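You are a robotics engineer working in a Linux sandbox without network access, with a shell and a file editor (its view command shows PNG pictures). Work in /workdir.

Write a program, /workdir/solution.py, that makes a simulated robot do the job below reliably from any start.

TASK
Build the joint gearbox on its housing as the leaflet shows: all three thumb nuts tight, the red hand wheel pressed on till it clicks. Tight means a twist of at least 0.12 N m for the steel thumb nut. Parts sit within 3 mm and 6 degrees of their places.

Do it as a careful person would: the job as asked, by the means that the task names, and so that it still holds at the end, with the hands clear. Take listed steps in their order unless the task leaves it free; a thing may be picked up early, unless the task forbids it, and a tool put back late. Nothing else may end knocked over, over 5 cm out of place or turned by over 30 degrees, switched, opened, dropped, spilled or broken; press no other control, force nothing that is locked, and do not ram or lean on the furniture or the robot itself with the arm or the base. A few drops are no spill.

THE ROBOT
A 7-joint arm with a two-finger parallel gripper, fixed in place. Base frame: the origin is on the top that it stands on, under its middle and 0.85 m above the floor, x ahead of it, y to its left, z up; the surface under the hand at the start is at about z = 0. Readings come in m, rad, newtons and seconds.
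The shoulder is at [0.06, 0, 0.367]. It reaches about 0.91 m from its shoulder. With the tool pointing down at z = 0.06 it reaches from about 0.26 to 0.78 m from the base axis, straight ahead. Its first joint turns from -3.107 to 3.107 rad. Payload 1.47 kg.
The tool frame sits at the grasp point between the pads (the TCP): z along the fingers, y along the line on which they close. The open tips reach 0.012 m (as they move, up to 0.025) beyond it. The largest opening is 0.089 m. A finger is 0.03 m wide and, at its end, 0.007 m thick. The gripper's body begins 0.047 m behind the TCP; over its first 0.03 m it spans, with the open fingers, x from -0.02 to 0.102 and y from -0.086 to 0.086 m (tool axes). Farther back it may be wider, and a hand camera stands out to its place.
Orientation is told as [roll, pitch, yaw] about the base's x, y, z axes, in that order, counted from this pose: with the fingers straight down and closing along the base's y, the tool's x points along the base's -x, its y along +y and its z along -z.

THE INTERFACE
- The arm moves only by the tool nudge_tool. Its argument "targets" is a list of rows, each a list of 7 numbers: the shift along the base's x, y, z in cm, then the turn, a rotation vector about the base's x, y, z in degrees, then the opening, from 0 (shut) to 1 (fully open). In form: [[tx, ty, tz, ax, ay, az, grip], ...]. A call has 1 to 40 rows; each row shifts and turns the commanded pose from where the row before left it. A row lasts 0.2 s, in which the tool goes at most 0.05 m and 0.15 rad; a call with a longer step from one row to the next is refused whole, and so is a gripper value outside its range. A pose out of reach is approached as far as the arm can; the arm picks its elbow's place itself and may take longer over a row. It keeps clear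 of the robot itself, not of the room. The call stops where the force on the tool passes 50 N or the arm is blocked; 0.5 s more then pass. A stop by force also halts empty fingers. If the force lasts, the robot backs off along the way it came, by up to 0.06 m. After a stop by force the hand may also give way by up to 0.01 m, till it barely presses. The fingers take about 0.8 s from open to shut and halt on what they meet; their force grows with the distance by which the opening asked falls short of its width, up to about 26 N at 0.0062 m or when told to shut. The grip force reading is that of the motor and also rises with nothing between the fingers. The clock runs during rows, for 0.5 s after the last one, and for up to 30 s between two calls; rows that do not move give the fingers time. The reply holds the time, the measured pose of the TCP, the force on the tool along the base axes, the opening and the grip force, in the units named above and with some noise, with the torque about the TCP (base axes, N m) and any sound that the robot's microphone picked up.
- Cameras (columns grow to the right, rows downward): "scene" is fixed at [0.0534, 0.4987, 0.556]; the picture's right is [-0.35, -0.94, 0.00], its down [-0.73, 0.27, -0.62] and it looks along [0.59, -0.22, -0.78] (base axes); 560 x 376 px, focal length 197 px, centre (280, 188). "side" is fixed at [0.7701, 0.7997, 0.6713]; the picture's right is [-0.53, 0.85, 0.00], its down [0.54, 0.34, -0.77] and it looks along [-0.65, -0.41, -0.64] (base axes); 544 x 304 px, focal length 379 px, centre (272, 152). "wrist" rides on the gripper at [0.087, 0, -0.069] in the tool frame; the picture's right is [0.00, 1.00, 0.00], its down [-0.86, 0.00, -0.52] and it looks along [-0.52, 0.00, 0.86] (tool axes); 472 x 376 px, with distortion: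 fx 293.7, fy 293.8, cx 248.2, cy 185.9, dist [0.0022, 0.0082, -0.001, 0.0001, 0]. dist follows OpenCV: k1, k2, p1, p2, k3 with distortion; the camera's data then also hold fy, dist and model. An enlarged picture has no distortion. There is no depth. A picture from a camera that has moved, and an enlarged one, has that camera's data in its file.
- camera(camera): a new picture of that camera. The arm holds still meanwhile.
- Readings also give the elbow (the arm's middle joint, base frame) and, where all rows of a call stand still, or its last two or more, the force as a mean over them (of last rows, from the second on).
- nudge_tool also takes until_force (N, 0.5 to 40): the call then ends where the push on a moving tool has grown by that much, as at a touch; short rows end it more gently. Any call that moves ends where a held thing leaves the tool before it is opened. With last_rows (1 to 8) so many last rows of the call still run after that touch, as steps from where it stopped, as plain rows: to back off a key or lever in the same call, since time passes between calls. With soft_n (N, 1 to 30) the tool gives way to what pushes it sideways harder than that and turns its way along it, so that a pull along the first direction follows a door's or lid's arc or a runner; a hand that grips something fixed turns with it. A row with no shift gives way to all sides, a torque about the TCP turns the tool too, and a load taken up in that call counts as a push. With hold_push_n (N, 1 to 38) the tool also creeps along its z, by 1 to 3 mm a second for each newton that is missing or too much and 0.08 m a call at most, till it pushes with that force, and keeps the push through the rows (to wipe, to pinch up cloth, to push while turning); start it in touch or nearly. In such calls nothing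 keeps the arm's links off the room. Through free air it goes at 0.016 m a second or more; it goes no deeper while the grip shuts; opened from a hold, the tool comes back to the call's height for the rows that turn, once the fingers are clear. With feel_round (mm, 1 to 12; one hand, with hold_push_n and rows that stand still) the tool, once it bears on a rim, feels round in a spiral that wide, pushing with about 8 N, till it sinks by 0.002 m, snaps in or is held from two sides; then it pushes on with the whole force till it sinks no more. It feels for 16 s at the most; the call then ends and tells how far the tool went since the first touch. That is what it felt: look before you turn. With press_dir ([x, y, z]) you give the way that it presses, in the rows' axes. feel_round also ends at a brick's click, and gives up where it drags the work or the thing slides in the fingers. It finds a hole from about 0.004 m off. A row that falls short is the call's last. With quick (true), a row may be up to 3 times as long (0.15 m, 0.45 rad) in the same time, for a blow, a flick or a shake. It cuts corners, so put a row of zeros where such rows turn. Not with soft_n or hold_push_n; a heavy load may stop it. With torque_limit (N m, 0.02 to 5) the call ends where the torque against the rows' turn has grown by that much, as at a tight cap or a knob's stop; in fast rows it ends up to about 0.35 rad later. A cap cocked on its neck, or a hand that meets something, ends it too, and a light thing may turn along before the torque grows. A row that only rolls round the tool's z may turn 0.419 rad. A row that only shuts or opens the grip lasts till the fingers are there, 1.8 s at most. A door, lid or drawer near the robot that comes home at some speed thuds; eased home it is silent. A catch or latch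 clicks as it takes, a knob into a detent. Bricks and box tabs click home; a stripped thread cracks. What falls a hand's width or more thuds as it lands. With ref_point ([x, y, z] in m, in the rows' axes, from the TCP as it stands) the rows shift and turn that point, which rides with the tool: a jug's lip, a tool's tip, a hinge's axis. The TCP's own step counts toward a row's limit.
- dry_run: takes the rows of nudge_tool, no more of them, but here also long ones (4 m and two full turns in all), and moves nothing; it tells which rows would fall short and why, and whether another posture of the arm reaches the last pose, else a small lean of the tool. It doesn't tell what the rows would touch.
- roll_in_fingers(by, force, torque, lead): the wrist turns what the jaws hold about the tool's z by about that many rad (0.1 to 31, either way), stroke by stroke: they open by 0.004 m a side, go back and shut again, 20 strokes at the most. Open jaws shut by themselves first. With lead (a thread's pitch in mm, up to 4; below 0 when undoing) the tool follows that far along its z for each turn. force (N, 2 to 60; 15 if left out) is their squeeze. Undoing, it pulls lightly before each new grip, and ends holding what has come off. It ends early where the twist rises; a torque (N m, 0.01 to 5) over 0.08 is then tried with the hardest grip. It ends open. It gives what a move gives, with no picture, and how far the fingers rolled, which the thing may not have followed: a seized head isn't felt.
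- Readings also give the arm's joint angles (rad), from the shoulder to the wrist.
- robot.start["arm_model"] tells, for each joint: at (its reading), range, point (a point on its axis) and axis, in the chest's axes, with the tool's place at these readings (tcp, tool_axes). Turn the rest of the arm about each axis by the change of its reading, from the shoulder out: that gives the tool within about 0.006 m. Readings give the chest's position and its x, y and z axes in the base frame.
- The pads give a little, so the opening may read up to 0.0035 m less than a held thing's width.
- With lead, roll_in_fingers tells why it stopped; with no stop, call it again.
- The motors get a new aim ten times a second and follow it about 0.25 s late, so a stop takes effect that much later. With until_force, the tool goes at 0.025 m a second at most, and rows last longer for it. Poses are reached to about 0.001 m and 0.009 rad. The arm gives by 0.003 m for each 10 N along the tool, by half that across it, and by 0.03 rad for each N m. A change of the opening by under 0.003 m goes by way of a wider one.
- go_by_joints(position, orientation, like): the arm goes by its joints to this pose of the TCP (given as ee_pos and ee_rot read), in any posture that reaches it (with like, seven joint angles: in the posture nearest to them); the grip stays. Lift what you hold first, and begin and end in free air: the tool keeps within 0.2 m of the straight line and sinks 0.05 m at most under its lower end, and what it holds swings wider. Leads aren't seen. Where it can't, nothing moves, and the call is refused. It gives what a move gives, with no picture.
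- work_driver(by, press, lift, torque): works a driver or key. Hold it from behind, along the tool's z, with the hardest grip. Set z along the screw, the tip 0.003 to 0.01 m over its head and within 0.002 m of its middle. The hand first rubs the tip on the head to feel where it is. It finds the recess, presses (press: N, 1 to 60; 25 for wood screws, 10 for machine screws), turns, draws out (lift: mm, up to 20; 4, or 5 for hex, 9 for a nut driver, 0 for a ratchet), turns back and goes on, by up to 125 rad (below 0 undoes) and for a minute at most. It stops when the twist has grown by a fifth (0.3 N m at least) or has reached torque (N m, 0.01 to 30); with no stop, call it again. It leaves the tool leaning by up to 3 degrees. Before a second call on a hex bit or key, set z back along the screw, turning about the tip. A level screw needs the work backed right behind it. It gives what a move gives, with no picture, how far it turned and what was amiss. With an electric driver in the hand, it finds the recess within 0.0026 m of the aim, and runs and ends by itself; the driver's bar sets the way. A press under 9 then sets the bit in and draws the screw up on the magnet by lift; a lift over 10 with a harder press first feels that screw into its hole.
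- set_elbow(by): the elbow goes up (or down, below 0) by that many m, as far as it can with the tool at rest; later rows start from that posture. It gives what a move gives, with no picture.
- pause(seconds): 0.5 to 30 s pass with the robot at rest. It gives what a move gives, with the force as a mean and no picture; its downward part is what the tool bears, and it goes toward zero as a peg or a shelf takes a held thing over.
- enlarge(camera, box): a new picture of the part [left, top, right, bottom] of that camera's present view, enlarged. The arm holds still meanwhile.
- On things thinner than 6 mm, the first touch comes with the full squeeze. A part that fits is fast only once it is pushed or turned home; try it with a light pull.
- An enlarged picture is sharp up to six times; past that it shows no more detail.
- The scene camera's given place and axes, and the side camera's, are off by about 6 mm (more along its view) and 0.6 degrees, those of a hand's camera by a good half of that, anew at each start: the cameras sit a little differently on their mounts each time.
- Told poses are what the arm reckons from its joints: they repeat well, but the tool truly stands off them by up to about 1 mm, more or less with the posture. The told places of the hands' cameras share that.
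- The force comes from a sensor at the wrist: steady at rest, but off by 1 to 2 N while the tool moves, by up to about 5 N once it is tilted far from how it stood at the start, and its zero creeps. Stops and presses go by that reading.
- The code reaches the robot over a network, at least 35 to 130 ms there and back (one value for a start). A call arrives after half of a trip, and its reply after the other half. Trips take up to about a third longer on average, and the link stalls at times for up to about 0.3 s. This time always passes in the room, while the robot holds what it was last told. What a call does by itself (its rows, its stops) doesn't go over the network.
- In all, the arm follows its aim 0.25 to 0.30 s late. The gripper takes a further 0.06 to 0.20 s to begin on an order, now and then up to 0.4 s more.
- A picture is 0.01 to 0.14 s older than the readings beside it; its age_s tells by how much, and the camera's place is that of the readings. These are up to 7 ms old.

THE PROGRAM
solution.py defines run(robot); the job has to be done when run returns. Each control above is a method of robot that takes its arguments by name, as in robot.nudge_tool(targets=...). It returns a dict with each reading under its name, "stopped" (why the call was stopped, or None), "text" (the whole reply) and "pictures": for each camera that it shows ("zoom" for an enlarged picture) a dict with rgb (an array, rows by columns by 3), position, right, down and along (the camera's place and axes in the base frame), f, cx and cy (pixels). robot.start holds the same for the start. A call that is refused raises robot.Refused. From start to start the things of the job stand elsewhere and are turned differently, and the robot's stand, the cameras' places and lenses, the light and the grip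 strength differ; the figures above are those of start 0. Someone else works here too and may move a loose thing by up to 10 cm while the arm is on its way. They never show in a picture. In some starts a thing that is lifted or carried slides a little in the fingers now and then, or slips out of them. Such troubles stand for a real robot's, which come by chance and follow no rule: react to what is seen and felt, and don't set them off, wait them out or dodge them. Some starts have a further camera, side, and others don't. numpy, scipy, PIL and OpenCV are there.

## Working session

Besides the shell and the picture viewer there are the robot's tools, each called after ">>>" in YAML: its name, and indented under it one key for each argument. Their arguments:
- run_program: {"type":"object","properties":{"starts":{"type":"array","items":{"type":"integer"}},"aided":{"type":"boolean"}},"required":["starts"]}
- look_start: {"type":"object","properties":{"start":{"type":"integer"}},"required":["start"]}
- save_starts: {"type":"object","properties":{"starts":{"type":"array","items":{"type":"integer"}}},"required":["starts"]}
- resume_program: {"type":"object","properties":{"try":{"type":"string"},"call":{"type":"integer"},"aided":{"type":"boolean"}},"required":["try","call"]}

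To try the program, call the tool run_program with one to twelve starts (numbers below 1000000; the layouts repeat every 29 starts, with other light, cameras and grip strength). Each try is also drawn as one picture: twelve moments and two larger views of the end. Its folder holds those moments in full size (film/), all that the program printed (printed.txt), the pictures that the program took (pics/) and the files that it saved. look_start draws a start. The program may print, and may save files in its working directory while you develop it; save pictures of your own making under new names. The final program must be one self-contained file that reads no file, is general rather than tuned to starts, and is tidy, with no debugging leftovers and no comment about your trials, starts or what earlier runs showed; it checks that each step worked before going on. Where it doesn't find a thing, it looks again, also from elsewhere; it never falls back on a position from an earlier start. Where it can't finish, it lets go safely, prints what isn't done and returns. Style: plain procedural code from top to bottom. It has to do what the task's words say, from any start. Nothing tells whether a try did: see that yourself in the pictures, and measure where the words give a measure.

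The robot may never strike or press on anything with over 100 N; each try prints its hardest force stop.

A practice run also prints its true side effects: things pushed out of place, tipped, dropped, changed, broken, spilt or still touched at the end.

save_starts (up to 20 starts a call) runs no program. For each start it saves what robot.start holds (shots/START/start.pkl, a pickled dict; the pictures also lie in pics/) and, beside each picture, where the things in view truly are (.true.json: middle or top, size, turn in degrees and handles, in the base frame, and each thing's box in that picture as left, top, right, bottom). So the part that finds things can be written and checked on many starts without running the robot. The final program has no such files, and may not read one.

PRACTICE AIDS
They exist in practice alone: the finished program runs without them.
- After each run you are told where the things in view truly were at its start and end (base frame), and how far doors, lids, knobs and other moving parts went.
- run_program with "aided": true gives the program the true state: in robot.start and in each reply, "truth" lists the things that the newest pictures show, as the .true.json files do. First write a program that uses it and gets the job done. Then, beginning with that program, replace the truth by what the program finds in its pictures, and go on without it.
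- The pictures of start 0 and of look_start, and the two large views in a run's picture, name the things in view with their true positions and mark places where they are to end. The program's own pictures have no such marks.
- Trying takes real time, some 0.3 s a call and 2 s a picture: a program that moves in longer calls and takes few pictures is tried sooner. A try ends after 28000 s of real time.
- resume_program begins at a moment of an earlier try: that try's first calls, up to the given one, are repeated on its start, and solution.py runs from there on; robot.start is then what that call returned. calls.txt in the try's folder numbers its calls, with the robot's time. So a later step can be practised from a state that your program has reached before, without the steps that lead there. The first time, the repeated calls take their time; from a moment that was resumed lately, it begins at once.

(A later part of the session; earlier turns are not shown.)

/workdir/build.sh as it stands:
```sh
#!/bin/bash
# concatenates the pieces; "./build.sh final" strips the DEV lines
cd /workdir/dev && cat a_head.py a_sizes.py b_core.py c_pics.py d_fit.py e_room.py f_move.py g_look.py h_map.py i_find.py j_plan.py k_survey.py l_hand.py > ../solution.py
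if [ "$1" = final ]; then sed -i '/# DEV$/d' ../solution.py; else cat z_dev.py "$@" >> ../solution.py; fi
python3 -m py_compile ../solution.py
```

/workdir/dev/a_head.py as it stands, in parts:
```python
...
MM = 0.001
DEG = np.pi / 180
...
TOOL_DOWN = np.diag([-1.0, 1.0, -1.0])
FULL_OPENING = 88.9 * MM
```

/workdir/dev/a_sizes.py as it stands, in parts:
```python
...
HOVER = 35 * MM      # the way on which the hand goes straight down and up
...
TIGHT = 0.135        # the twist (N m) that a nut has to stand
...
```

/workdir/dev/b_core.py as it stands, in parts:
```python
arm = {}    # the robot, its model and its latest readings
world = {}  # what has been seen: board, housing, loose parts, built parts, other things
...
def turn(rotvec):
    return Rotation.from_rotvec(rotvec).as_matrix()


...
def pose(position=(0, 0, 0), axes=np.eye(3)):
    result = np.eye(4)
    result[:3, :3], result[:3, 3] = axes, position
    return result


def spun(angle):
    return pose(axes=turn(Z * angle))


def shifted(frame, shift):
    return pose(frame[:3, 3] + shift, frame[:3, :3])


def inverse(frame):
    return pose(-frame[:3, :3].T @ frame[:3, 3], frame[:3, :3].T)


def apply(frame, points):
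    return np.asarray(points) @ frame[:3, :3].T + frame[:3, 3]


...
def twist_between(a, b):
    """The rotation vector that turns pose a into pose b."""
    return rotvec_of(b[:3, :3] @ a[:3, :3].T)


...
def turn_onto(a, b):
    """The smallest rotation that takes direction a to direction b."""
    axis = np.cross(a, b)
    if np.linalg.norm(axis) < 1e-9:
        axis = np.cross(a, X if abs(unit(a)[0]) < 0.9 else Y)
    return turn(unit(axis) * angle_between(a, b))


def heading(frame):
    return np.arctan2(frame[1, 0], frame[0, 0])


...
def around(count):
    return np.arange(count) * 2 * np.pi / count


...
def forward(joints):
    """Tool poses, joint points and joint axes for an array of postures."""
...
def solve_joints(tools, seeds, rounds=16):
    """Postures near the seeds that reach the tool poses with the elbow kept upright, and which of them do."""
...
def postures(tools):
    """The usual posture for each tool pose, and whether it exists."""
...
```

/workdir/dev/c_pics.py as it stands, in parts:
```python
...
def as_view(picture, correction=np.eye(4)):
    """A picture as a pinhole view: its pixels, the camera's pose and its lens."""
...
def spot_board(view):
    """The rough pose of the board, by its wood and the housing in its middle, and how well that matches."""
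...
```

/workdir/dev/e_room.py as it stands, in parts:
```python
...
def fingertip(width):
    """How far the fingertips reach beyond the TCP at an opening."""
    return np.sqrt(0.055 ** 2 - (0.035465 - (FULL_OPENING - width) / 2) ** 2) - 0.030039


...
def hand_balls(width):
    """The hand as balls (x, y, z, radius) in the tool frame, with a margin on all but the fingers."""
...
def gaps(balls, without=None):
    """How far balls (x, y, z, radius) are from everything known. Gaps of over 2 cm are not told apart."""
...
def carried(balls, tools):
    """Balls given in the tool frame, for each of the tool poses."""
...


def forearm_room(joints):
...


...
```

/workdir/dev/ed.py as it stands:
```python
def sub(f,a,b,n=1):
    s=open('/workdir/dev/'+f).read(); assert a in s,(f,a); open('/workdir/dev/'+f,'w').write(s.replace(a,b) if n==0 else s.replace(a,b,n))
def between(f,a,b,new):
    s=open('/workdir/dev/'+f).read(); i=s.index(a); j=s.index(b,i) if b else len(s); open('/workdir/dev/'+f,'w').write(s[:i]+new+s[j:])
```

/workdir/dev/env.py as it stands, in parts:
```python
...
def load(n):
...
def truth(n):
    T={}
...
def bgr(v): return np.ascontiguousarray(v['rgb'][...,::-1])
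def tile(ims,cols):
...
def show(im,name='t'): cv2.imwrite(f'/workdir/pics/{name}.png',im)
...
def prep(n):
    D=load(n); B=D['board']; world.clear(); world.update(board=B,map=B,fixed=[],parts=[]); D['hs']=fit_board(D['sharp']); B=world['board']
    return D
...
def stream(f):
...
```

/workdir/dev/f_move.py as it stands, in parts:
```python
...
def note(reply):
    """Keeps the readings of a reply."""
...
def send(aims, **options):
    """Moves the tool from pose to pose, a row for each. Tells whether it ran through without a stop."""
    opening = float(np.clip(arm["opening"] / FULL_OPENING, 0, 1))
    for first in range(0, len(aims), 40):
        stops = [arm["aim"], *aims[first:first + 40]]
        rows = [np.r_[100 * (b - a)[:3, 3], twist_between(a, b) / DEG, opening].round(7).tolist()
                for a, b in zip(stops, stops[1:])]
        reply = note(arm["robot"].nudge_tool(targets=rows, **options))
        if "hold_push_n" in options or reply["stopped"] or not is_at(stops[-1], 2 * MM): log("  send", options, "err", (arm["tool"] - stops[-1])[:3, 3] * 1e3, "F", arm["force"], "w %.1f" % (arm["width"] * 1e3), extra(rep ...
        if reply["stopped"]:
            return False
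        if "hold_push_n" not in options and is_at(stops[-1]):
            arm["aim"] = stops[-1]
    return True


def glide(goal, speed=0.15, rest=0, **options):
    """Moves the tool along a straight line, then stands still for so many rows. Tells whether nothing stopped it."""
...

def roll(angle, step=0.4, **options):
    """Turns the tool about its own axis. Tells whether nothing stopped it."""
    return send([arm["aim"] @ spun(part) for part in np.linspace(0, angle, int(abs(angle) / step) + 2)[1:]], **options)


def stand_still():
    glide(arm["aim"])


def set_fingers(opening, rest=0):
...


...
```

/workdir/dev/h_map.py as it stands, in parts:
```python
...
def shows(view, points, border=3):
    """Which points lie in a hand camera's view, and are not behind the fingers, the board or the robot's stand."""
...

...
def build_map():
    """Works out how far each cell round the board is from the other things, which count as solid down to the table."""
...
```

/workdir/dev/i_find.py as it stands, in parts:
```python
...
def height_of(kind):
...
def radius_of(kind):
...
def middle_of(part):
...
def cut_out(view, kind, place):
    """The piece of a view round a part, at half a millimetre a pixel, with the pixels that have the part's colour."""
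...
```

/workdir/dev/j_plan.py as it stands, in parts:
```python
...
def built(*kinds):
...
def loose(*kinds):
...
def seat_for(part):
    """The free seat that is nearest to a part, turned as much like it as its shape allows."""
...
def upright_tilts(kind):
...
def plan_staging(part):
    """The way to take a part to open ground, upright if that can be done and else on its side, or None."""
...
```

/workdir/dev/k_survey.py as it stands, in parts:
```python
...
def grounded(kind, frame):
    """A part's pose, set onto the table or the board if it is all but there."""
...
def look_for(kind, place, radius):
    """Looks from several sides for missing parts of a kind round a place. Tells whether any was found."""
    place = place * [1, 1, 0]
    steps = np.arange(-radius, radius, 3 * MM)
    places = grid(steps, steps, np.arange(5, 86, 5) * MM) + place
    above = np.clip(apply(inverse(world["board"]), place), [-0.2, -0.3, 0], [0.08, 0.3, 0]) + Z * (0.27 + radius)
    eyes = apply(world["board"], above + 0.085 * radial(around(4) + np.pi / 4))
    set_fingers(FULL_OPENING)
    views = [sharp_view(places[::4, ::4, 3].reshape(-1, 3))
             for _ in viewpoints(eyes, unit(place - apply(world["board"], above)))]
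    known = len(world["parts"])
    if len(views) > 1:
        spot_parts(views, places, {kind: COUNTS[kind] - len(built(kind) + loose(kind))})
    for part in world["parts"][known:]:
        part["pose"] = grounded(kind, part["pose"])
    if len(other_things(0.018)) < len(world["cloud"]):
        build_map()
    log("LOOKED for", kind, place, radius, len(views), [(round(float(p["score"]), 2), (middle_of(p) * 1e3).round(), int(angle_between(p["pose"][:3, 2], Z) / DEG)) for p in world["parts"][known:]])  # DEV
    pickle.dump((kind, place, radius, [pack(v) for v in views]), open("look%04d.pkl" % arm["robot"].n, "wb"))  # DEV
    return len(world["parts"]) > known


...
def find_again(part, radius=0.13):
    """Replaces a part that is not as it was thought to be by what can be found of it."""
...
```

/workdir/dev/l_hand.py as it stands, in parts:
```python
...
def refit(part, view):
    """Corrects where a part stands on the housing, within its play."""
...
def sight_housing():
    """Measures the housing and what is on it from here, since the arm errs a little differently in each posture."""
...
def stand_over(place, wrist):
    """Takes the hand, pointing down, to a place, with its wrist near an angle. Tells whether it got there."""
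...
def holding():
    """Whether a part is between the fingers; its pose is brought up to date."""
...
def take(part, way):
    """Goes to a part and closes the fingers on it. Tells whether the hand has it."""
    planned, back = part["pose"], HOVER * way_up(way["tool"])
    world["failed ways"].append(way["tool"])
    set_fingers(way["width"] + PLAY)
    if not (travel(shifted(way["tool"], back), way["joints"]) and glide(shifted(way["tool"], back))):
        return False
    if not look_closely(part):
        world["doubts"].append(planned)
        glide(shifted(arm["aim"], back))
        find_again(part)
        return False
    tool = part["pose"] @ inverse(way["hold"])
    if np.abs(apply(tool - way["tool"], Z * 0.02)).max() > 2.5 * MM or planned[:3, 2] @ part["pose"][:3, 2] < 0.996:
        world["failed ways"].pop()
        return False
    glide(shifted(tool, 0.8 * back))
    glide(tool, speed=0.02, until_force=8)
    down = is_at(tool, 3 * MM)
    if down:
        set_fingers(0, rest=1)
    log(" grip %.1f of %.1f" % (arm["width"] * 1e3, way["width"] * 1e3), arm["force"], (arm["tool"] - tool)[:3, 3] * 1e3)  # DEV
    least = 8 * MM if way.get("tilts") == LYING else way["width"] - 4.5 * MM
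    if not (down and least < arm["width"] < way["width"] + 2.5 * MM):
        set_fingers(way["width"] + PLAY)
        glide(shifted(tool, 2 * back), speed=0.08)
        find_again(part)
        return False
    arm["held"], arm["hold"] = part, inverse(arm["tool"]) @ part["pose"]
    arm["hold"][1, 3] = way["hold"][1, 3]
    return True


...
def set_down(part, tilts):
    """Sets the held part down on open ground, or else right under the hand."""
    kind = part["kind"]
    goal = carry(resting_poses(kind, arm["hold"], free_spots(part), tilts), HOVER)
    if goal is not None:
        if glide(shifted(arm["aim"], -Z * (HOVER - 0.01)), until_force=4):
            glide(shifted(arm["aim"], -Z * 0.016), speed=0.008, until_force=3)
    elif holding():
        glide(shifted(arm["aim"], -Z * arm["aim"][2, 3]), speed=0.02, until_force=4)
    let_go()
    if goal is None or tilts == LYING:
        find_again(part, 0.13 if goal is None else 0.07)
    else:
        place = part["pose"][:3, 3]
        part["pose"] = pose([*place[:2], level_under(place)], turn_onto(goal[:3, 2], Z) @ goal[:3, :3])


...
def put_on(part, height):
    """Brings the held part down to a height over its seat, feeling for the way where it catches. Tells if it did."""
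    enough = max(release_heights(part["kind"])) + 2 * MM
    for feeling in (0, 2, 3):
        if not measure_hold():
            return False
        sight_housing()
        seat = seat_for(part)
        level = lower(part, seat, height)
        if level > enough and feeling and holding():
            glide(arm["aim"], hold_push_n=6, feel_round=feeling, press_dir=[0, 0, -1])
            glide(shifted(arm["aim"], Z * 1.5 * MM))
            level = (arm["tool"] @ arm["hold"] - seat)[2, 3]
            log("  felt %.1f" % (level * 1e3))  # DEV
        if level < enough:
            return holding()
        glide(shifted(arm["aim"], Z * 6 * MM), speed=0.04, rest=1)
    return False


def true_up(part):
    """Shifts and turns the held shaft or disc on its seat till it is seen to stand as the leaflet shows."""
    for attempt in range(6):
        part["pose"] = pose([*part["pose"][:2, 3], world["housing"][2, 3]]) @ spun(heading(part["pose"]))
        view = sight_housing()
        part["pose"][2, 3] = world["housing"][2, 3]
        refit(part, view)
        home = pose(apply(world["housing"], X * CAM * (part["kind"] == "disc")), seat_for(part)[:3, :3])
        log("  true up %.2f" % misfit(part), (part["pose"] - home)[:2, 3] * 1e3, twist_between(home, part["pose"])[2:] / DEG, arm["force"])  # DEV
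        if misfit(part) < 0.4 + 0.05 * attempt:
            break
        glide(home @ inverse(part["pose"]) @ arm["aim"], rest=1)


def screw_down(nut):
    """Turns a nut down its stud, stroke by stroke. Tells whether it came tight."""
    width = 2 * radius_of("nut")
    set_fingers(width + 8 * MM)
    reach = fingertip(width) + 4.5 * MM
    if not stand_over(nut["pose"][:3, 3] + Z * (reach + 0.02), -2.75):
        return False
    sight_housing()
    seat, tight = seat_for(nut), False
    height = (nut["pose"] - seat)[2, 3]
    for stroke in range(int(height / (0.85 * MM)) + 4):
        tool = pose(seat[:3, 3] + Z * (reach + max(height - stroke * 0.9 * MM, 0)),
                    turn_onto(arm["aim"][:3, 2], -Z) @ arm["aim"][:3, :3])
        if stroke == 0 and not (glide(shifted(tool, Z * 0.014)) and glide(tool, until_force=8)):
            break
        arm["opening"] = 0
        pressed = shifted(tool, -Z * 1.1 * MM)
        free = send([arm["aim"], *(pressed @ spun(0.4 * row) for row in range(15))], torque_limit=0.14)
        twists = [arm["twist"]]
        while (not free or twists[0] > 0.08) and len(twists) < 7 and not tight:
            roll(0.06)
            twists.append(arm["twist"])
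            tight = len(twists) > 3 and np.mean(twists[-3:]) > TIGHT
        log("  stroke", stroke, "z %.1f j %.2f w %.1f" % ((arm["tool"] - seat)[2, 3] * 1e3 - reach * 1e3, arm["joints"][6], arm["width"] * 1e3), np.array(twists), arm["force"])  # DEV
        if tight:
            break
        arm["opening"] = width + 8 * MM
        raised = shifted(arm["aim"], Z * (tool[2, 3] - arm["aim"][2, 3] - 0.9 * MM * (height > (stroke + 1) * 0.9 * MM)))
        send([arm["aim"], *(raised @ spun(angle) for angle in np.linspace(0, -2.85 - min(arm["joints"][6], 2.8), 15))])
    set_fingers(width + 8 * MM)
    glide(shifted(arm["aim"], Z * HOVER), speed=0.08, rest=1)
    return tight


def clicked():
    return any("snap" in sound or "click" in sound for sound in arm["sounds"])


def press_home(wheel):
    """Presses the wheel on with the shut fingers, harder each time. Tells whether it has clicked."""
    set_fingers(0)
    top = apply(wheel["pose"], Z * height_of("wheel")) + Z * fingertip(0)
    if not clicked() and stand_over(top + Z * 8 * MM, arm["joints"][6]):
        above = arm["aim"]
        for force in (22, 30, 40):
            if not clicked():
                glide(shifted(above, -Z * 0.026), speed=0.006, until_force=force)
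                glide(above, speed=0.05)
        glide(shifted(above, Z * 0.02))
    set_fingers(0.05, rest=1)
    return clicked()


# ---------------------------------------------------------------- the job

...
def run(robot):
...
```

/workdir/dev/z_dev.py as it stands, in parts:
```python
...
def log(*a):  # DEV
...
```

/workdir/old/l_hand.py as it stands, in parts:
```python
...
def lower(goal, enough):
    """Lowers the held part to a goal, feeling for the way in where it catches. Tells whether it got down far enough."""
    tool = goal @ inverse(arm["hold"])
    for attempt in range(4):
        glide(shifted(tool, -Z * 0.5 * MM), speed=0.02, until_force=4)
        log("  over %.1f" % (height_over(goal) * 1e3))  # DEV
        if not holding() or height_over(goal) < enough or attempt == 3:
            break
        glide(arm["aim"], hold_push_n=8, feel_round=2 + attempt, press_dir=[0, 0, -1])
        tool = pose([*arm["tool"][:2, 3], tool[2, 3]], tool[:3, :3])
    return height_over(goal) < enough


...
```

```bash
cd /workdir && cat > /tmp/e4.py <<'EOF'
exec(open('/workdir/dev/ed.py').read())
between('l_hand.py','def screw_down','def clicked','''def screw_down(nut):
    """Turns a nut down its stud, stroke by stroke. Tells whether it came tight."""
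    width = 2 * radius_of("nut")
    reach = fingertip(width) + 4.5 * MM
    set_fingers(width + 8 * MM)
    if not stand_over(nut["pose"][:3, 3] + Z * (reach + 0.022), -2.75):
        return False
    height, idle, tight = (nut["pose"] - seat_for(nut))[2, 3], [], False
    sight_housing()
    seat = seat_for(nut)

    def tool_at(level):
        return pose(seat[:3, 3] + Z * (reach + max(level, 0)), turn_onto(arm["aim"][:3, 2], -Z) @ arm["aim"][:3, :3])

    if glide(tool_at(height + 0.014)) and glide(tool_at(height), until_force=8):
        for stroke in range(int(height / (0.85 * MM)) + 4):
            if stroke:
                arm["opening"], tool = width + 8 * MM, tool_at(height - stroke * 0.9 * MM)
                back = np.linspace(0, 2.85 + min(arm["joints"][6], 2.8), 15)
                send([arm["aim"], *(tool @ spun(-angle) for angle in back)])
            idle.append(arm["twist"])
            arm["opening"], tool = 0, shifted(arm["aim"], -Z * 1.1 * MM)
            free = send([arm["aim"], *(tool @ spun(0.4 * row) for row in range(15))], torque_limit=0.15)
            twists = [arm["twist"] - np.mean(idle)]
            while (not free or twists[0] > 0.08) and len(twists) < 7 and not tight:
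                glide(arm["aim"] @ spun(0.06))
                twists.append(arm["twist"] - np.mean(idle))
                tight = len(twists) > 3 and np.mean(twists[-3:]) > TIGHT
            log("  stroke", stroke, "z %.1f j %.2f w %.1f" % ((arm["tool"] - seat)[2, 3] * 1e3 - reach * 1e3, arm["joints"][6], arm["width"] * 1e3), np.array(twists), arm["force"])  # DEV
            if tight:
                break
    set_fingers(width + 8 * MM)
    glide(shifted(arm["aim"], Z * HOVER), speed=0.08, rest=1)
    return tight


''')
between('f_move.py','def roll(','def stand_still','')
sub('f_move.py','''        if reply["stopped"]:
            return False
''','''        if reply["stopped"]:
            if "left the tool" in reply["stopped"]:
                note(arm["robot"].pause(seconds=0.6))
            return False
''')
sub('l_hand.py','''        glide(shifted(arm["aim"], back))
        find_again(part)''','''        find_again(part)''')
sub('k_survey.py','''    set_fingers(FULL_OPENING)
''','')
sub('l_hand.py','''    if np.abs(apply(tool - way["tool"], Z * 0.02)).max() > 2.5 * MM or planned[:3, 2] @ part["pose"][:3, 2] < 0.996:
        world["failed ways"].pop()
        return False
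''','''    if np.linalg.norm(apply(tool - way["tool"], Z * 0.02)) > (6 if part.get("replanned") else 2.5) * MM or tool[2, 2] > 0:
        world["failed ways"].pop()
        part["replanned"] = True
        return False
''')
sub('l_hand.py','''> (6 if part.get("replanned") else 2.5) * MM or tool[2, 2] > 0:''','''> leeway or np.linalg.norm(twist_between(tool, way["tool"])) > 40 * leeway:''')
sub('l_hand.py','''    tool = part["pose"] @ inverse(way["hold"])
''','''    tool, leeway = part["pose"] @ inverse(way["hold"]), 6 * MM if part.get("replanned") else 2.5 * MM
''')
sub('l_hand.py','''    arm["hold"][1, 3] = way["hold"][1, 3]
''','''    arm["hold"][1, 3] = way["hold"][1, 3]
    world["failed ways"].pop()
''')
sub('l_hand.py','hold_push_n=6','hold_push_n=8')
sub('l_hand.py','''-Z * (HOVER - 0.01)), until_force=4)''','''-Z * (HOVER - 0.01)), until_force=6)''')
sub('l_hand.py','''        part["pose"] = pose([*part["pose"][:2, 3], world["housing"][2, 3]]) @ spun(heading(part["pose"]))
        view = sight_housing()
        part["pose"][2, 3] = world["housing"][2, 3]
        refit(part, view)
''','''        view = sight_housing()
        part["pose"] = pose([*middle_of(part)[:2], world["housing"][2, 3]]) @ spun(heading(part["pose"]))
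        refit(part, view)
        for bearing in built("bearing"):
            bearing["pose"] = part["pose"]
''')
between('l_hand.py','''    set_fingers(0)
    top = apply''','''# ---------------------------------------------------------------- the job''','''    if clicked():
        return True
    set_fingers(0)
    if stand_over(apply(wheel["pose"], Z * height_of("wheel")) + Z * (fingertip(0) + 0.012), arm["joints"][6]):
        above = arm["aim"]
        for force in (22, 30, 40):
            if not clicked():
                glide(shifted(above, -Z * 0.03), speed=0.006, until_force=force)
                glide(above, speed=0.05)
        glide(shifted(above, Z * 0.02))
    set_fingers(0.05, rest=1)
    return clicked()


''')
s=open('/workdir/dev/z_dev.py').read()
s+='''_work_on = work_on  # DEV
def work_on(kind):  # DEV
    import traceback  # DEV
    try: _work_on(kind)  # DEV
    except Exception:  # DEV
        log('EXCEPTION', traceback.format_exc()[-1500:])  # DEV
        if os.environ.get('STRICT'): raise  # DEV
        if holding(): set_down(arm['held'], upright_tilts(arm['held']['kind']))  # DEV
'''
open('/workdir/dev/z_dev.py','w').write(s)
EOF
python3 /tmp/e4.py && ./build.sh
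cat > dev/fake.py <<'EOF'
"""kinematic stand-in for the robot, to check code paths offline"""
import pickle, numpy as np
from scipy.spatial.transform import Rotation
class Fake:
    class Refused(Exception): pass
    def __init__(s,S,n):
        s.S=S; s.start=pickle.load(open(f'/workdir/shots/{n%29}/start.pkl','rb')); s.q=np.array(s.start['joint angles']); s.w=s.last=0.0888; s.n=0; s.pics=0; s.t=0; s.strokes=0; s.tw=0; s.text=''
        s.T=S.pose(s.start['ee_pos'],Rotation.from_euler('xyz',s.start['ee_rot']).as_matrix()@S.TOOL_DOWN)
    def rep(s,stopped=None):
        s.n+=1
        if s.w: s.last=s.w
        return {'ee_pos':s.T[:3,3].copy(),'ee_rot':Rotation.from_matrix(s.T[:3,:3]@s.S.TOOL_DOWN).as_euler('xyz'),'joint angles':s.q.copy(),'grip_width':s.w or s.last-s.S.PLAY,'ft_force':[0,0,0],'torque':[0,0,s.tw if not s.w else 0],'grip_force':0,'stopped':stopped,'text':s.text,'clock':0}
    def nudge_tool(s,targets,**k):
        assert 1<=len(targets)<=40; s.t+=0.6; s.text='heard: snap' if k.get('until_force',0)>20 else ''
        for r in targets:
            v=np.radians(r[3:6]); d=np.linalg.norm(r[:3]); assert d<=5 and 0<=r[6]<=1,r
            assert np.linalg.norm(v)<=0.15 or np.linalg.norm(v)<=0.419 and d<1e-6 and np.linalg.norm(np.cross(v,s.T[:3,2]))<1e-3,r
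            s.T=s.S.pose(s.T[:3,3]+np.array(r[:3])/100,s.S.turn(v)@s.T[:3,:3]); s.w=r[6]*0.0889; s.t+=max(0.2,d/2.5*('until_force' in k))
            if d>0.5 or np.linalg.norm(v)>0.03: s.q=s.S.solve_joints(s.T[None],s.q[None],4)[0][0]
        s.q=s.S.solve_joints(s.T[None],s.q[None])[0][0]
        if 'torque_limit' in k:
            s.strokes+=1; s.tw=0.2*(s.strokes%7==0)
            if s.tw: return s.rep('torque')
        return s.rep()
    def go_by_joints(s,position,orientation,like):
        s.t+=1+np.abs(s.q-like).max()/0.9; s.text=''
        s.T=s.S.pose(position,Rotation.from_euler('xyz',orientation).as_matrix()@s.S.TOOL_DOWN); s.q=np.array(like); return s.rep()
    def pic(s):
        p=dict(s.start['pictures']['wrist']); C=s.T@s.S.arm['mount']; s.pics+=1
        p.update(position=C[:3,3],right=C[:3,0],down=C[:3,1],along=C[:3,2]); return p
    def camera(s,camera): return {**s.rep(),'pictures':{camera:s.pic() if camera=='wrist' else s.start['pictures'][camera]}}
    def enlarge(s,camera,box):
        assert box[0]>=0 and box[1]>=0 and box[2]<=472 and box[3]<=376
        p=s.pic(); k=472/(box[2]-box[0]); p.update(f=p['f']*k,cx=(p['cx']-box[0])*k,cy=(p['cy']-box[1])*k,dist=None); return {**s.rep(),'pictures':{'zoom':p}}
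EOF
cat > dev/t_fake.py <<'EOF'
"""runs the job steps on the kinematic stand-in, with vision stubbed out"""
exec(open('/workdir/dev/env.py').read())
import fake
os.environ['STRICT']='1'
n=int(sys.argv[1]); os.makedirs(f'/tmp/w{n}',exist_ok=True); os.chdir(f'/tmp/w{n}'); os.system('rm -f *')
R=fake.Fake(S,n); f0=S.fit; full=len(sys.argv)>2
if full:
    S.fit=lambda e,fr,*a,**k:(f0(e,fr,*a,**k) and fr,0.9); sv=S.survey; S.solid_cloud=lambda t:np.load(f'/workdir/dev/cache/cloud{n}.npy'); S.spot_parts=lambda *a:0
else:
    S.fit=lambda e,fr,*a,**k:(fr,0.9); sv=lambda:glide(shifted(arm['tool'],Z*0.05)); S.snap=lambda *a:0; S.cut_out=lambda *a:0; S.edges_among=lambda t:lambda *a:np.zeros((1,6))
    def fa(part,radius=0):
        S.log('FIND AGAIN'); part['pose']=grounded(part['kind'],shifted(part['pose'],Z*0.005))
        if radius==0.08: part.update(pose=seat_for(part),built=True)
    S.find_again=fa
S.colour_overlap=lambda *a:1; S.right_way_round=lambda f,v:f
ins=S.inspect
def inspect(p):
    ins(p)
    if p['kind']=='nut' and not p.get('seen'): p['pose']=shifted(p['pose'],Z*0.006); p['seen']=1
    return True
S.inspect=inspect
def survey():
    sv(); world.update(pickle.load(open(f'/tmp/world{n}.pkl','rb'))); build_map()
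    for p in world['parts']: p['pose']=grounded(p['kind'],p['pose']); p['built']=False
    if full: look_for('nut',np.array([.3,.6,0]),0.13)
    return True
S.survey=survey
t=time.time(); S.run(R); print(n,'calls',R.n,'pics',R.pics,'sim %.0f'%R.t,'cpu %.0f'%(time.time()-t))
EOF
sed -i "s/world.clear(); world.update(board=B,map=B,fixed=\[\],parts=\[\])/world.clear(); world.update(board=B,map=B,fixed=[],parts=[],doubts=[])/" dev/env.py
export OMP_NUM_THREADS=1 OPENBLAS_NUM_THREADS=1; timeout 560 python3 dev/t_fake.py 0; grep -E "\|[0-9]+ +[A-Z]{3}|tight|no goal|rows|swing" /tmp/w0/log.txt | cut -c1-200
```

```text
The gearbox is built.
0 calls 452 pics 104 sim 619 cpu 15
1|2 SHAFT [ 121.08 -111.75   43.75] tilt 0  lean 0 slant 0 cost 0.2
21|2 BEARING [  18.14 -115.84   24.  ] tilt 0  lean 0 slant 0 cost 0.4
41|2 DISC [ -67.97 -144.77   28.  ] tilt 0  lean 0 slant 0 cost 0.9
62|3 ROLLER [-95.97 -54.75  28.  ] tilt 0  lean 8 slant 8 cost 0.8
81|4 ROLLER [-27.87 133.25  28.  ] tilt 0  lean 0 slant 0 cost 0.7
101|5 ROLLER [-132.84    6.29   10.  ] tilt 0  lean 8 slant 7 cost 1.2
119|5 ROLLER [113.28  82.03  28.  ] tilt 0  lean 0 slant 0 cost 0.7
138|6 ROLLER [ 80.29 157.09  28.  ] tilt 0  lean 0 slant 0 cost 0.7
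156|6 ROLLER [-178.16  142.49   10.  ] tilt 0  lean 0 slant 0 cost 0.7
176|7 ROLLER [-150.    242.63   10.  ] tilt 0  lean 0 slant 0 cost 0.7
194|8 ROLLER [-104.92  303.74   28.  ] tilt 0  lean 0 slant 0 cost 1.0
212|9 ROLLER [-143.91  287.65   10.  ] tilt 0  lean 0 slant 0 cost 0.8
230|9 RING [  55.03 -234.75   30.  ] tilt 0  lean 0 slant 0 cost 0.4
249|9 NUT [-54.77 246.55  25.  ] tilt 0  lean 0 slant 0 cost 0.2
294|10 NUT [ 72.43 269.49  25.  ] tilt 0  lean 7 slant 7 cost 0.5
339|12 NUT [ 52.77 327.12  10.82] tilt 90 STAGE 90 lean 112 slant 22 cost 3.0
354|12 FIND AGAIN
354|12 NUT [-100.   130.    28.8] tilt 90  lean 23 slant 67 cost 2.0
402|14 FLANGE [ -70.   -254.57   37.  ] tilt 0  lean 22 slant 23 cost 1.3
422|14 WHEEL [-139.22  -44.46   17.48] tilt 40  lean 0 slant 40 cost 0.7
446|14   HEARD ['heard: snap']
```

```bash
cd /workdir; export OMP_NUM_THREADS=1 OPENBLAS_NUM_THREADS=1; cat > fk.sh <<'EOF'
#!/bin/bash
export OMP_NUM_THREADS=1 OPENBLAS_NUM_THREADS=1
printf '%s\n' "$@" | xargs -P2 -I{} sh -c 'timeout 280 python3 /workdir/dev/t_fake.py {} > /tmp/fk{}.out 2>&1'
for n in "$@"; do tail -4 /tmp/fk$n.out | grep -v "is built"; grep -E "\|[0-9]+ +[A-Z]{2}|tight|no goal|rows|swing" /tmp/w$n/log.txt | grep -vE "HEARD|tilt 0  lean [0-9]+ slant [0-9]+ cost [01]\." | sed -E 's/\.[0-9]+( |\])/\1/g; s/ +/ /g' | cut -c1-200; done
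EOF
chmod +x fk.sh; ./fk.sh 1 3 4 7 8 10 12 16 21 22 23
```

```text
1 calls 452 pics 104 sim 632 cpu 15
213|9 ROLLER [-135 204 7] tilt 87 lean 53 slant 35 cost 5.0
342|12 NUT [-81 329 10] tilt 90 STAGE 22 lean 82 slant 7 cost 2.0
3 calls 441 pics 103 sim 603 cpu 16
21|3 BEARING [135 -28 16 ] tilt 50 lean 52 slant 3 cost 2.5
4 calls 450 pics 104 sim 621 cpu 15
1|2 SHAFT [158 142 7 ] tilt 91 STAGE 90 lean 90 slant 1 cost 0.5
15|2 FIND AGAIN
15|3 SHAFT [ 70. 210. 25] tilt 90 lean 60 slant 30 cost 3.4
152|8 ROLLER [-138 123 7] tilt 84 lean 22 slant 62 cost 2.5
227|11 ROLLER [-87 323 7] tilt 89 lean 60 slant 29 cost 8.9
7 calls 450 pics 104 sim 625 cpu 17
1|2 SHAFT [-158 91 8] tilt 96 lean 30 slant 66 cost 2.9
338|15 NUT [ 30 320 10] tilt 58 STAGE 90 lean 78 slant 22 cost 2.9
352|15 FIND AGAIN
352|16 NUT [-100. 130. 28] tilt 90 lean 22 slant 67 cost 2.0
8 calls 476 pics 105 sim 668 cpu 26
2|2 tight way -1 1
22|7 BEARING [141 23 15] tilt 90 STAGE 90 lean 90 slant 0 cost 0.4
38|7 FIND AGAIN
38|11 BEARING [ 80. 190. 33] tilt 90 lean 22 slant 68 cost 4.7
138|13 ROLLER [-139 68 7] tilt 87 lean 22 slant 64 cost 2.8
215|19 ROLLER [141 198 6 ] tilt 90 STAGE 90 lean 90 slant 0 cost 1.4
229|19 FIND AGAIN
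229|20 ROLLER [-100. 130. 24] tilt 90 lean 68 slant 23 cost 4.3
379|24 NUT [-160 292 10] tilt 90 lean 38 slant 53 cost 2.1
10 calls 435 pics 103 sim 599 cpu 13
291|10 NUT [146 -15 10] tilt 89 lean 68 slant 21 cost 4.1
385|12 FLANGE [-142 26 27] tilt 26 lean 0 slant 26 cost 0.7
405|12 WHEEL [ 48 331 17] tilt 42 lean 23 slant 20 cost 1.0
12 calls 437 pics 103 sim 609 cpu 14
214|10 ROLLER [-20 320 8] tilt 84 lean 60 slant 24 cost 4.5
388|13 FLANGE [-136 48 28] tilt 26 lean 22 slant 7 cost 1.6
Not done: nut, flange, wheel
16 calls 365 pics 90 sim 482 cpu 16
21|2 BEARING [-181 -131 6. ] tilt 0 lean 38 slant 37 cost 2.0
193|12 ROLLER [-139 176 7] tilt 89 lean 22 slant 67 cost 3.3
21 calls 456 pics 104 sim 620 cpu 14
41|2 DISC [-161 -92 20] tilt 13 lean 0 slant 13 cost 0.8
175|8 ROLLER [132 337 10. ] tilt 0 lean 30 slant 30 cost 2.7
194|8 ROLLER [140 231 7] tilt 89 STAGE 20 lean 90 slant 15 cost 8.6
230|10 ROLLER [-66 343 7] tilt 90 lean 38 slant 52 cost 3.4
22 calls 416 pics 98 sim 572 cpu 16
21|2 BEARING [-134 63 16] tilt 51 lean 0 slant 51 cost 1.4
212|12 NO PLAN roller [array([0.36, 0.69, 0])]
212|12 FIND AGAIN
23 calls 451 pics 104 sim 629 cpu 14
1|2 SHAFT [-160 255 7] tilt 90 lean 22 slant 67 cost 2.8
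158|7 ROLLER [-143 148 7] tilt 89 lean 23 slant 66 cost 3.1
341|11 NUT [141 276 10] tilt 90 STAGE 22 lean 90 slant 15 cost 4.7
```

```bash
cd /workdir && export OMP_NUM_THREADS=1 OPENBLAS_NUM_THREADS=1; cat > /tmp/q.py <<'EOF'
exec(open('/workdir/dev/env.py').read())
ims=[]
for n,kind in ((22,'roller'),(16,'nut'),(21,'roller'),(4,'roller')):
    D=load(n); world.clear(); world.update(pickle.load(open(f'/tmp/world{n}.pkl','rb'))); Bi=inverse(world['board'])
    print(n)
    for p in world['parts']:
        if p['kind']==kind and (p['pose'][2,2]<.9 or n==16): print(' ',kind,apply(Bi,middle_of(p))*1e3,Bi[:3,:3]@p['pose'][:3,2],p['score'])
    for t in truth(n):
        if kind in t['name'] and (t['tilt']>20 or n==16): print('  T',apply(Bi,t['centre'])*1e3,t['tilt'])
    pts={22:[(0.36,0.69,0)],16:[],21:[apply(world['board'],[.14,.231,0])],4:[apply(world['board'],[-.087,.323,0])]}[n]
    if n==22: pts=[middle_of(p) for p in world['parts'] if p['kind']==kind and p['pose'][2,2]<.9]
    for P in pts:
        vs=[v for v in D['sharp'] if shows(v,np.array([P]),20)[0]][:2]
        for v in vs: ims.append(cv2.resize(bgr(cut_out(v,'flange',np.array(P)))[150:-150,150:-150],(330,330)))
    if n==16: print([(round(p['score'],2),(apply(Bi,middle_of(p))*1e3).round()) for p in world['tried'] if p['kind']=='nut'])
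show(tile(ims,4))
EOF
python3 /tmp/q.py
```

```text
22
  roller [ 98.337 333.088   6.588] [-0.359  0.933  0.009] 0.8170709601561111
  T [ 97.038 331.393   7.   ] 90Traceback (most recent call last):
  File "/tmp/q.py", line 14, in <module>
    for v in vs: ims.append(cv2.resize(bgr(cut_out(v,'flange',np.array(P)))[150:-150,150:-150],(330,330)))
                            ~~~~~~~~~~^^^^^^^^^^^^^^^^^^^^^^^^^^^^^^^^^^^^^^^^^^^^^^^^^^^^^^^^^^^^^^^^^^^
cv2.error: OpenCV(4.12.0) /io/opencv/modules/imgproc/src/resize.cpp:4208: error: (-215:Assertion failed) !ssize.empty() in function 'resize'
```

View /workdir/pics/t.png

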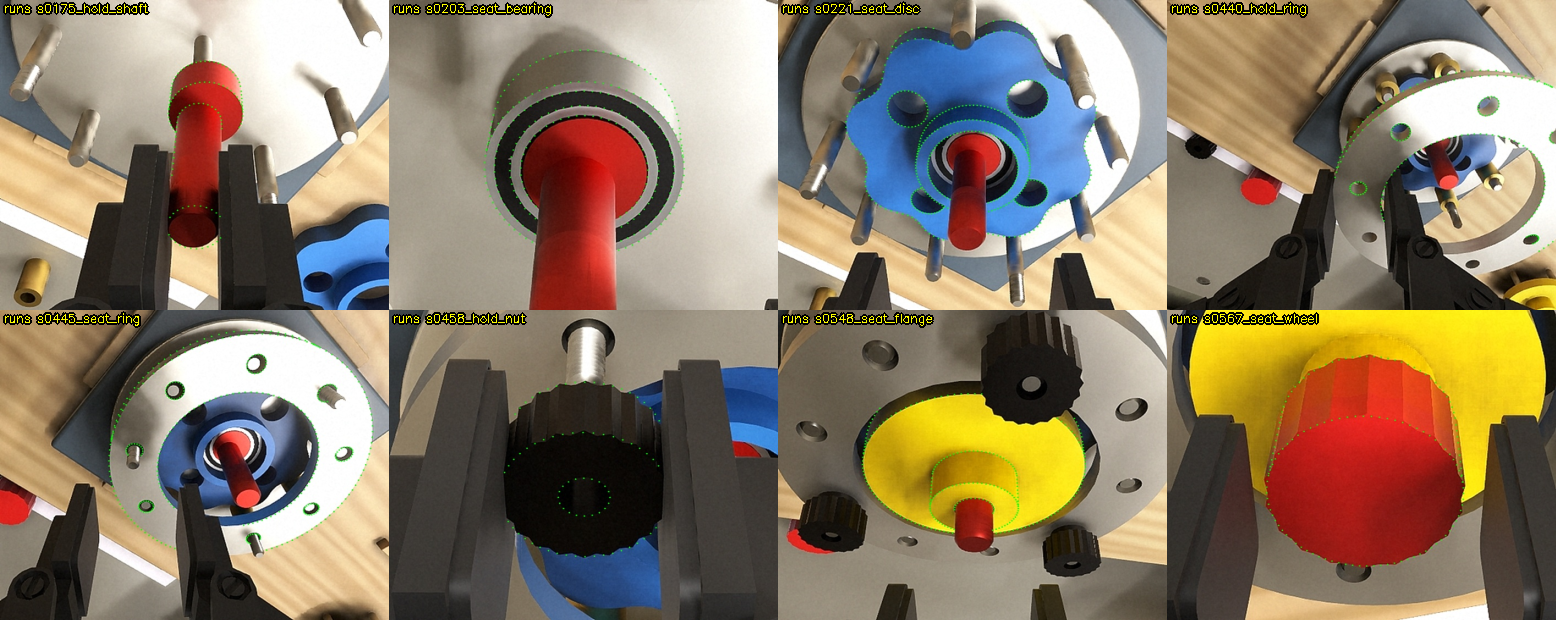

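```bash
cd /workdir && export OMP_NUM_THREADS=1 OPENBLAS_NUM_THREADS=1; sed -i 's/\[150:-150,150:-150\]//' /tmp/q.py; python3 /tmp/q.py
```

```text
22
  roller [ 98.337 333.088   6.588] [-0.359  0.933  0.009] 0.8170709601561111
  T [ 97.038 331.393   7.   ] 90
16
  nut [-55.81  380.195   5.32 ] [-0.  0.  1.] 0.8532109018291437
  nut [-177.036  215.105    5.924] [-0. -0.  1.] 0.8317334311757819
  nut [ 72.082 190.802  24.452] [ 0. -0.  1.] 0.8278771256699841
  T [-56.585 381.047   7.   ] 0
  T [ 71.882 191.388  25.   ] 0
[(0.85, array([-56., 380.,   5.])), (0.83, array([-177.,  215.,    6.])), (0.83, array([ 72., 191.,  24.]))]
21
  roller [-66.104 343.353   4.807] [-0.171 -0.985  0.009] 0.871453717247727
  roller [140.749 231.713   5.074] [0.999 0.033 0.014] 0.8578497878933307
  T [139.955 232.414   7.   ] 90
  T [-66.015 343.469   7.   ] 90
4
  roller [-87.038 323.95    6.735] [ 0.291 -0.957  0.01 ] 0.8020566929831017
  roller [-138.655  123.468    7.316] [-0.994  0.042  0.101] 0.7614160413332658
  T [-138.064  123.419    7.   ] 90
  T [-86.235 324.463   7.   ] 90
```

View /workdir/pics/t.png

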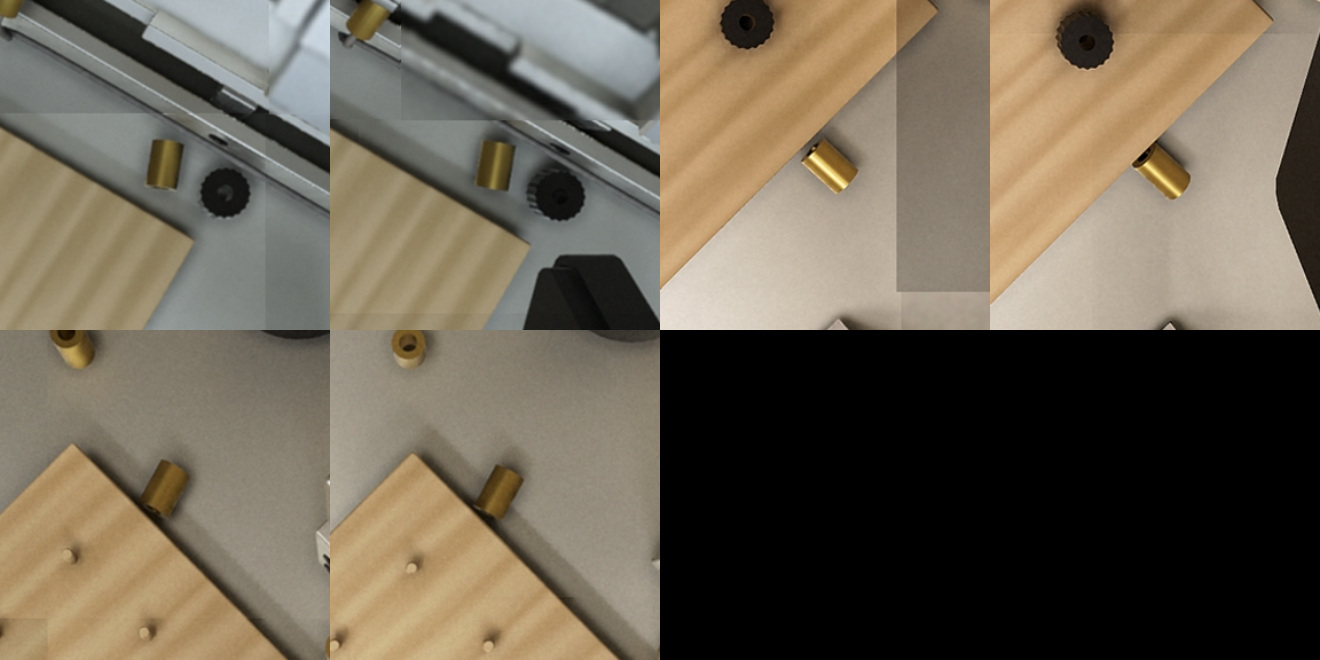

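```bash
cd /workdir && export OMP_NUM_THREADS=1 OPENBLAS_NUM_THREADS=1; tail -12 /tmp/w16/log.txt | cut -c1-200; grep -c LOOKED /tmp/w16/log.txt; grep NUT /tmp/w16/log.txt; cat > /tmp/q.py <<'EOF'
exec(open('/workdir/dev/env.py').read())
n=22
st=stream(f'/tmp/w{n}/states.pkl'); c,tag,w,a=[s for s in st if s[0]==212][0]
load(n); world.update(pickle.load(open(f'/tmp/world{n}.pkl','rb'))); build_map(); world.update(w); arm.update(a)
Bi=inverse(world['board'])
for play in (7,5,3.5,2,0.6):
    S.PLAY=play*MM
    for p in loose():
        L=apply(Bi,middle_of(p))
        if L[1]>.31:
            t=time.time(); w=plan_staging(p); print(play,p['kind'],L*1e3,w and (round(w['cost'],1),w['tilts'][1]/DEG,Bi[:3,:3]@w['tool'][:3,1],Bi[:3,:3]@w['tool'][:3,2],w['width']),'%.1fs'%(time.time()-t))
for z in (5,20,40,60,80,100,120):
    print(z,[int(y) for x in (60,80,100,120,140) for y in [next((y for y in range(320,420) if gaps(np.r_[apply(world['board'],np.array([x,y,z])*MM),0][None],None)[0]<=0 and y>345),0)]])
EOF
python3 /tmp/q.py
```

```text
339|15   sight 0.90 [0. 0. 0.] z 38.0 yaw -44.96 d [3. 0.] 0.2 s [-0. -0.] 0.0 b [3. 0.] 0.0
340|15  seat nut 0.90 [0. 0. 0.] [0. 0. 0.] misfit 0.0
340|15 NUT [-55.81 380.2    7.  ] tilt 0  lean 8 slant 8 cost 0.6
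345|15  close nut 0.90 1.00 [0. 0. 0.] [0. 0. 0.]
348|15  grip 21.6 of 21.6 [0 0 0] [ 0.  0. -0.]
354|15  hold nut 0.90 [0. 0. 0.] [0. 0. 0.] w 21.6
355|15   sight 0.90 [0. 0. 0.] z 38.0 yaw -44.96 d [3. 0.] 0.2 s [-0. -0.] 0.0 b [3. 0.] 0.0
357|15   over 5.5 [ 0. -0.] [0 0 0]
360|15   sight 0.90 [0. 0. 0.] z 38.0 yaw -44.96 d [3. 0.] 0.2 s [-0. -0.] 0.0 b [3. 0.] 0.0
361|15  seat nut 0.90 [0. 0. 0.] [0. 0. 0.] misfit 0.0
363|15   sight 0.90 [0. 0. 0.] z 38.0 yaw -44.96 d [3. 0.] 0.2 s [-0. -0.] 0.0 b [3. 0.] 0.0
364|15  seat nut 0.90 [0. 0. 0.] [0. 0. 0.] misfit 0.0
0
250|13 NUT [ 72.08 190.8   25.  ] tilt 0  lean 0 slant 0 cost 0.4
295|14 NUT [-177.04  215.1     7.  ] tilt 0  lean 0 slant 0 cost 0.6
340|15 NUT [-55.81 380.2    7.  ] tilt 0  lean 8 slant 8 cost 0.6
7 roller [ 98.337 333.088   7.09 ] None 1.3s
7 nut [126.484 335.002   7.   ] None 2.0s
5 roller [ 98.337 333.088   7.09 ] None 1.1s
5 nut [126.484 335.002   7.   ] (np.float64(10.3), 22.0, array([ 1.,  0., -0.]), array([-0.   ,  0.609, -0.793]), np.float64(0.0216)) 1.0s
3.5 roller [ 98.337 333.088   7.09 ] None 1.1s
3.5 nut [126.484 335.002   7.   ] (np.float64(6.3), 22.0, array([ 1.,  0., -0.]), array([-0.   ,  0.383, -0.924]), np.float64(0.0216)) 1.8s
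2 roller [ 98.337 333.088   7.09 ] None 1.2s
2 nut [126.484 335.002   7.   ] (np.float64(4.5), 22.0, array([-1.,  0.,  0.]), array([-0.   ,  0.259, -0.966]), np.float64(0.0216)) 1.5s
0.6 roller [ 98.337 333.088   7.09 ] (np.float64(10.2), 90.0, array([-1., -0.,  0.]), array([-0.   ,  0.259, -0.966]), np.float64(0.02)) 1.3s
0.6 nut [126.484 335.002   7.   ] (np.float64(4.5), 22.0, array([-1.,  0.,  0.]), array([-0.   ,  0.259, -0.966]), np.float64(0.0216)) 1.3s
5 [347, 350, 351, 350, 350]
20 [347, 350, 351, 350, 350]
40 [355, 355, 354, 354, 354]
60 [362, 359, 358, 358, 359]
80 [0, 394, 367, 367, 367]
100 [0, 0, 395, 386, 382]
120 [0, 0, 0, 414, 418]
```

```bash
cd /workdir && export OMP_NUM_THREADS=1 OPENBLAS_NUM_THREADS=1; cat > /tmp/q.py <<'EOF'
exec(open('/workdir/dev/env.py').read())
n=16
st=stream(f'/tmp/w{n}/states.pkl'); c,tag,w,a=st[-2]
load(n); world.update(pickle.load(open(f'/tmp/world{n}.pkl','rb'))); build_map(); world.update(w); arm.update(a)
p=loose('nut')[0]; print(p['pose'][:3,3],arm['width'],arm['joints'],arm['tool'][:3,3], [q['pose'][:3,3] for q in built('nut')])
for z in (0.12,0.14,0.15):
    tools=np.array([pose([*p['pose'][:2,3],z],turn(Z*a)@TOOL_DOWN) for a in around(12)])
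    j,g=postures(tools); print(g*1, forearm_room(j), gaps(carried(hand_balls(.03),tools)).min(1)); print(j[:3])
EOF
python3 /tmp/q.py
```

```text
[0.356 0.017 0.066] 0.02960000176 [ 0.111 -0.111  0.     2.813 -0.256  0.501 -0.971] [0.357 0.02  0.137] [array([ 0.443, -0.006,  0.066]), array([0.42 , 0.081, 0.066])]
[0 0 0 0 0 0 0 0 0 0 0 0] [0.009 0.009 0.009 0.009 0.009 0.009 0.009 0.009 0.009 0.009 0.009 0.009] [0.016 0.016 0.016 0.016 0.016 0.016 0.016 0.016 0.016 0.016 0.016 0.016]
[[ 0.058 -0.068  0.     2.865  0.     0.345 -3.083]
 [ 0.058 -0.068  0.     2.865  0.     0.345  2.676]
 [ 0.058 -0.068  0.     2.865  0.     0.345  2.153]]
[0 0 0 0 0 0 0 0 0 0 0 0] [0.008 0.008 0.008 0.008 0.008 0.008 0.008 0.008 0.008 0.008 0.008 0.008] [0.02 0.02 0.02 0.02 0.02 0.02 0.02 0.02 0.02 0.02 0.02 0.02]
[[ 0.058 -0.156  0.     2.862  0.     0.436 -3.083]
 [ 0.058 -0.156  0.     2.862  0.     0.436  2.676]
 [ 0.058 -0.156  0.     2.862  0.     0.436  2.153]]
[0 0 0 0 0 0 0 0 0 0 0 0] [0.008 0.008 0.008 0.008 0.008 0.008 0.008 0.008 0.008 0.008 0.008 0.008] [0.02 0.02 0.02 0.02 0.02 0.02 0.02 0.02 0.02 0.02 0.02 0.02]
[[ 0.058 -0.197  0.     2.858  0.     0.481 -3.083]
 [ 0.058 -0.197  0.     2.858  0.     0.481  2.676]
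 [ 0.058 -0.197  0.     2.858  0.     0.481  2.153]]
```

```bash
cd /workdir && export OMP_NUM_THREADS=1 OPENBLAS_NUM_THREADS=1; cat > /tmp/q.py <<'EOF'
exec(open('/workdir/dev/env.py').read())
load(0); print(np.array(arm['model']['range']).T)
for x in (0.26,0.28,0.3,0.33,0.36):
    for z in (0.06,0.15):
        j,g=postures([pose([x,0,z],TOOL_DOWN)@spun(1.5)]); P=forward(j); print(x,z,j[0],np.linalg.norm(P[0][0,:3,3]-[x,0,z]).round(4),P[1][0,[3,5]][:,[0,2]].ravel())
for n in range(29):
    st=pickle.load(open(f'/workdir/shots/{n}/start.pkl','rb'))
    b=max((spot_board(as_view(p)) for k,p in st['pictures'].items() if k!='wrist'),key=lambda e:e[0])[1]
    print(n,b[:2,3],int(heading(b)/DEG),round(np.hypot(b[0,3]-.06,b[1,3]),3),end='; ')
EOF
python3 /tmp/q.py; grep -h "refused\|swing" runs/00[78]*/log.txt runs/00[78]*/printed.txt 2>/dev/null | cut -c1-220 | head -12
```

```text
[[-3.054 -2.025 -3.054 -0.052 -3.054 -1.658 -3.054]
 [ 3.054  2.059  3.054  3.159  3.054  3.107  3.054]]
0.26 0.06 [ 0.001  0.048  0.     3.039  0.    -0.061 -1.641] 0.0704 [0.126 0.657 0.223 0.319]
0.26 0.15 [ 0.001 -0.722  0.     3.039 -0.     0.672 -1.641] 0.0892 [-0.094  0.622  0.21   0.446]
0.28 0.06 [ 0.001  0.103  0.     3.039  0.    -0.046 -1.641] 0.0279 [0.142 0.653 0.22  0.311]
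0.28 0.15 [ 0.001 -0.544  0.     3.039 -0.     0.569 -1.641] 0.0459 [-0.047  0.645  0.221  0.418]
0.3 0.06 [ 0.     0.135  0.     3.021 -0.    -0.014 -1.641] 0.0 [0.151 0.65  0.224 0.307]
0.3 0.15 [ 0.    -0.426  0.     3.039 -0.     0.52  -1.641] 0.0053 [-0.013  0.656  0.226  0.399]
0.33 0.06 [ 0.     0.179  0.     2.925 -0.     0.038 -1.641] 0.0 [0.164 0.646 0.254 0.307]
0.33 0.15 [ 0.    -0.296  0.     2.949 -0.     0.489 -1.641] 0.0 [0.025 0.663 0.254 0.397]
0.36 0.06 [ 0.     0.225  0.     2.828 -0.     0.089 -1.641] 0.0 [0.176 0.641 0.284 0.307]
0.36 0.15 [ 0.    -0.187  0.     2.848 -0.     0.48  -1.641] 0.0 [0.057 0.665 0.284 0.397]
0 [0.265 0.41 ] 177 0.458; 1 [0.26  0.305] 177 0.365; 2 [0.26  0.405] 3 0.452; 3 [0.265 0.415] 177 0.463; 4 [0.265 0.315] 0 0.376; 5 [0.265 0.32 ] 0 0.38; 6 [0.26 0.42] 3 0.465; 7 [0.265 0.36 ] 177 0.414; 8 [0.275 0.415] 3 0.467; 9 [0.255 0.31 ] 177 0.366; 10 [0.26  0.315] 177 0.373; 11 [0.26 0.31] 177 0.369; 12 [0.215 0.415] 3 0.443; 13 [0.26  0.415] 177 0.461; 14 [0.265 0.415] 177 0.463; 15 [0.27 0.41] 3 0.461; 16 [0.405 0.02 ] 135 0.346; 17 [0.27 0.37] 3 0.425; 18 [0.265 0.315] 177 0.376; 19 [0.27 0.36] 177 0.417; 20 [0.26 0.41] 177 0.456; 21 [0.265 0.405] 3 0.454; 22 [0.265 0.365] 177 0.419; 23 [0.26  0.315] 177 0.373; 24 [0.27 0.41] 177 0.461; 25 [0.265 0.305] 177 0.367; 26 [0.255 0.415] 177 0.459; 27 [0.265 0.36 ] 177 0.414; 28 [0.27 0.41] 177 0.461; 
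```

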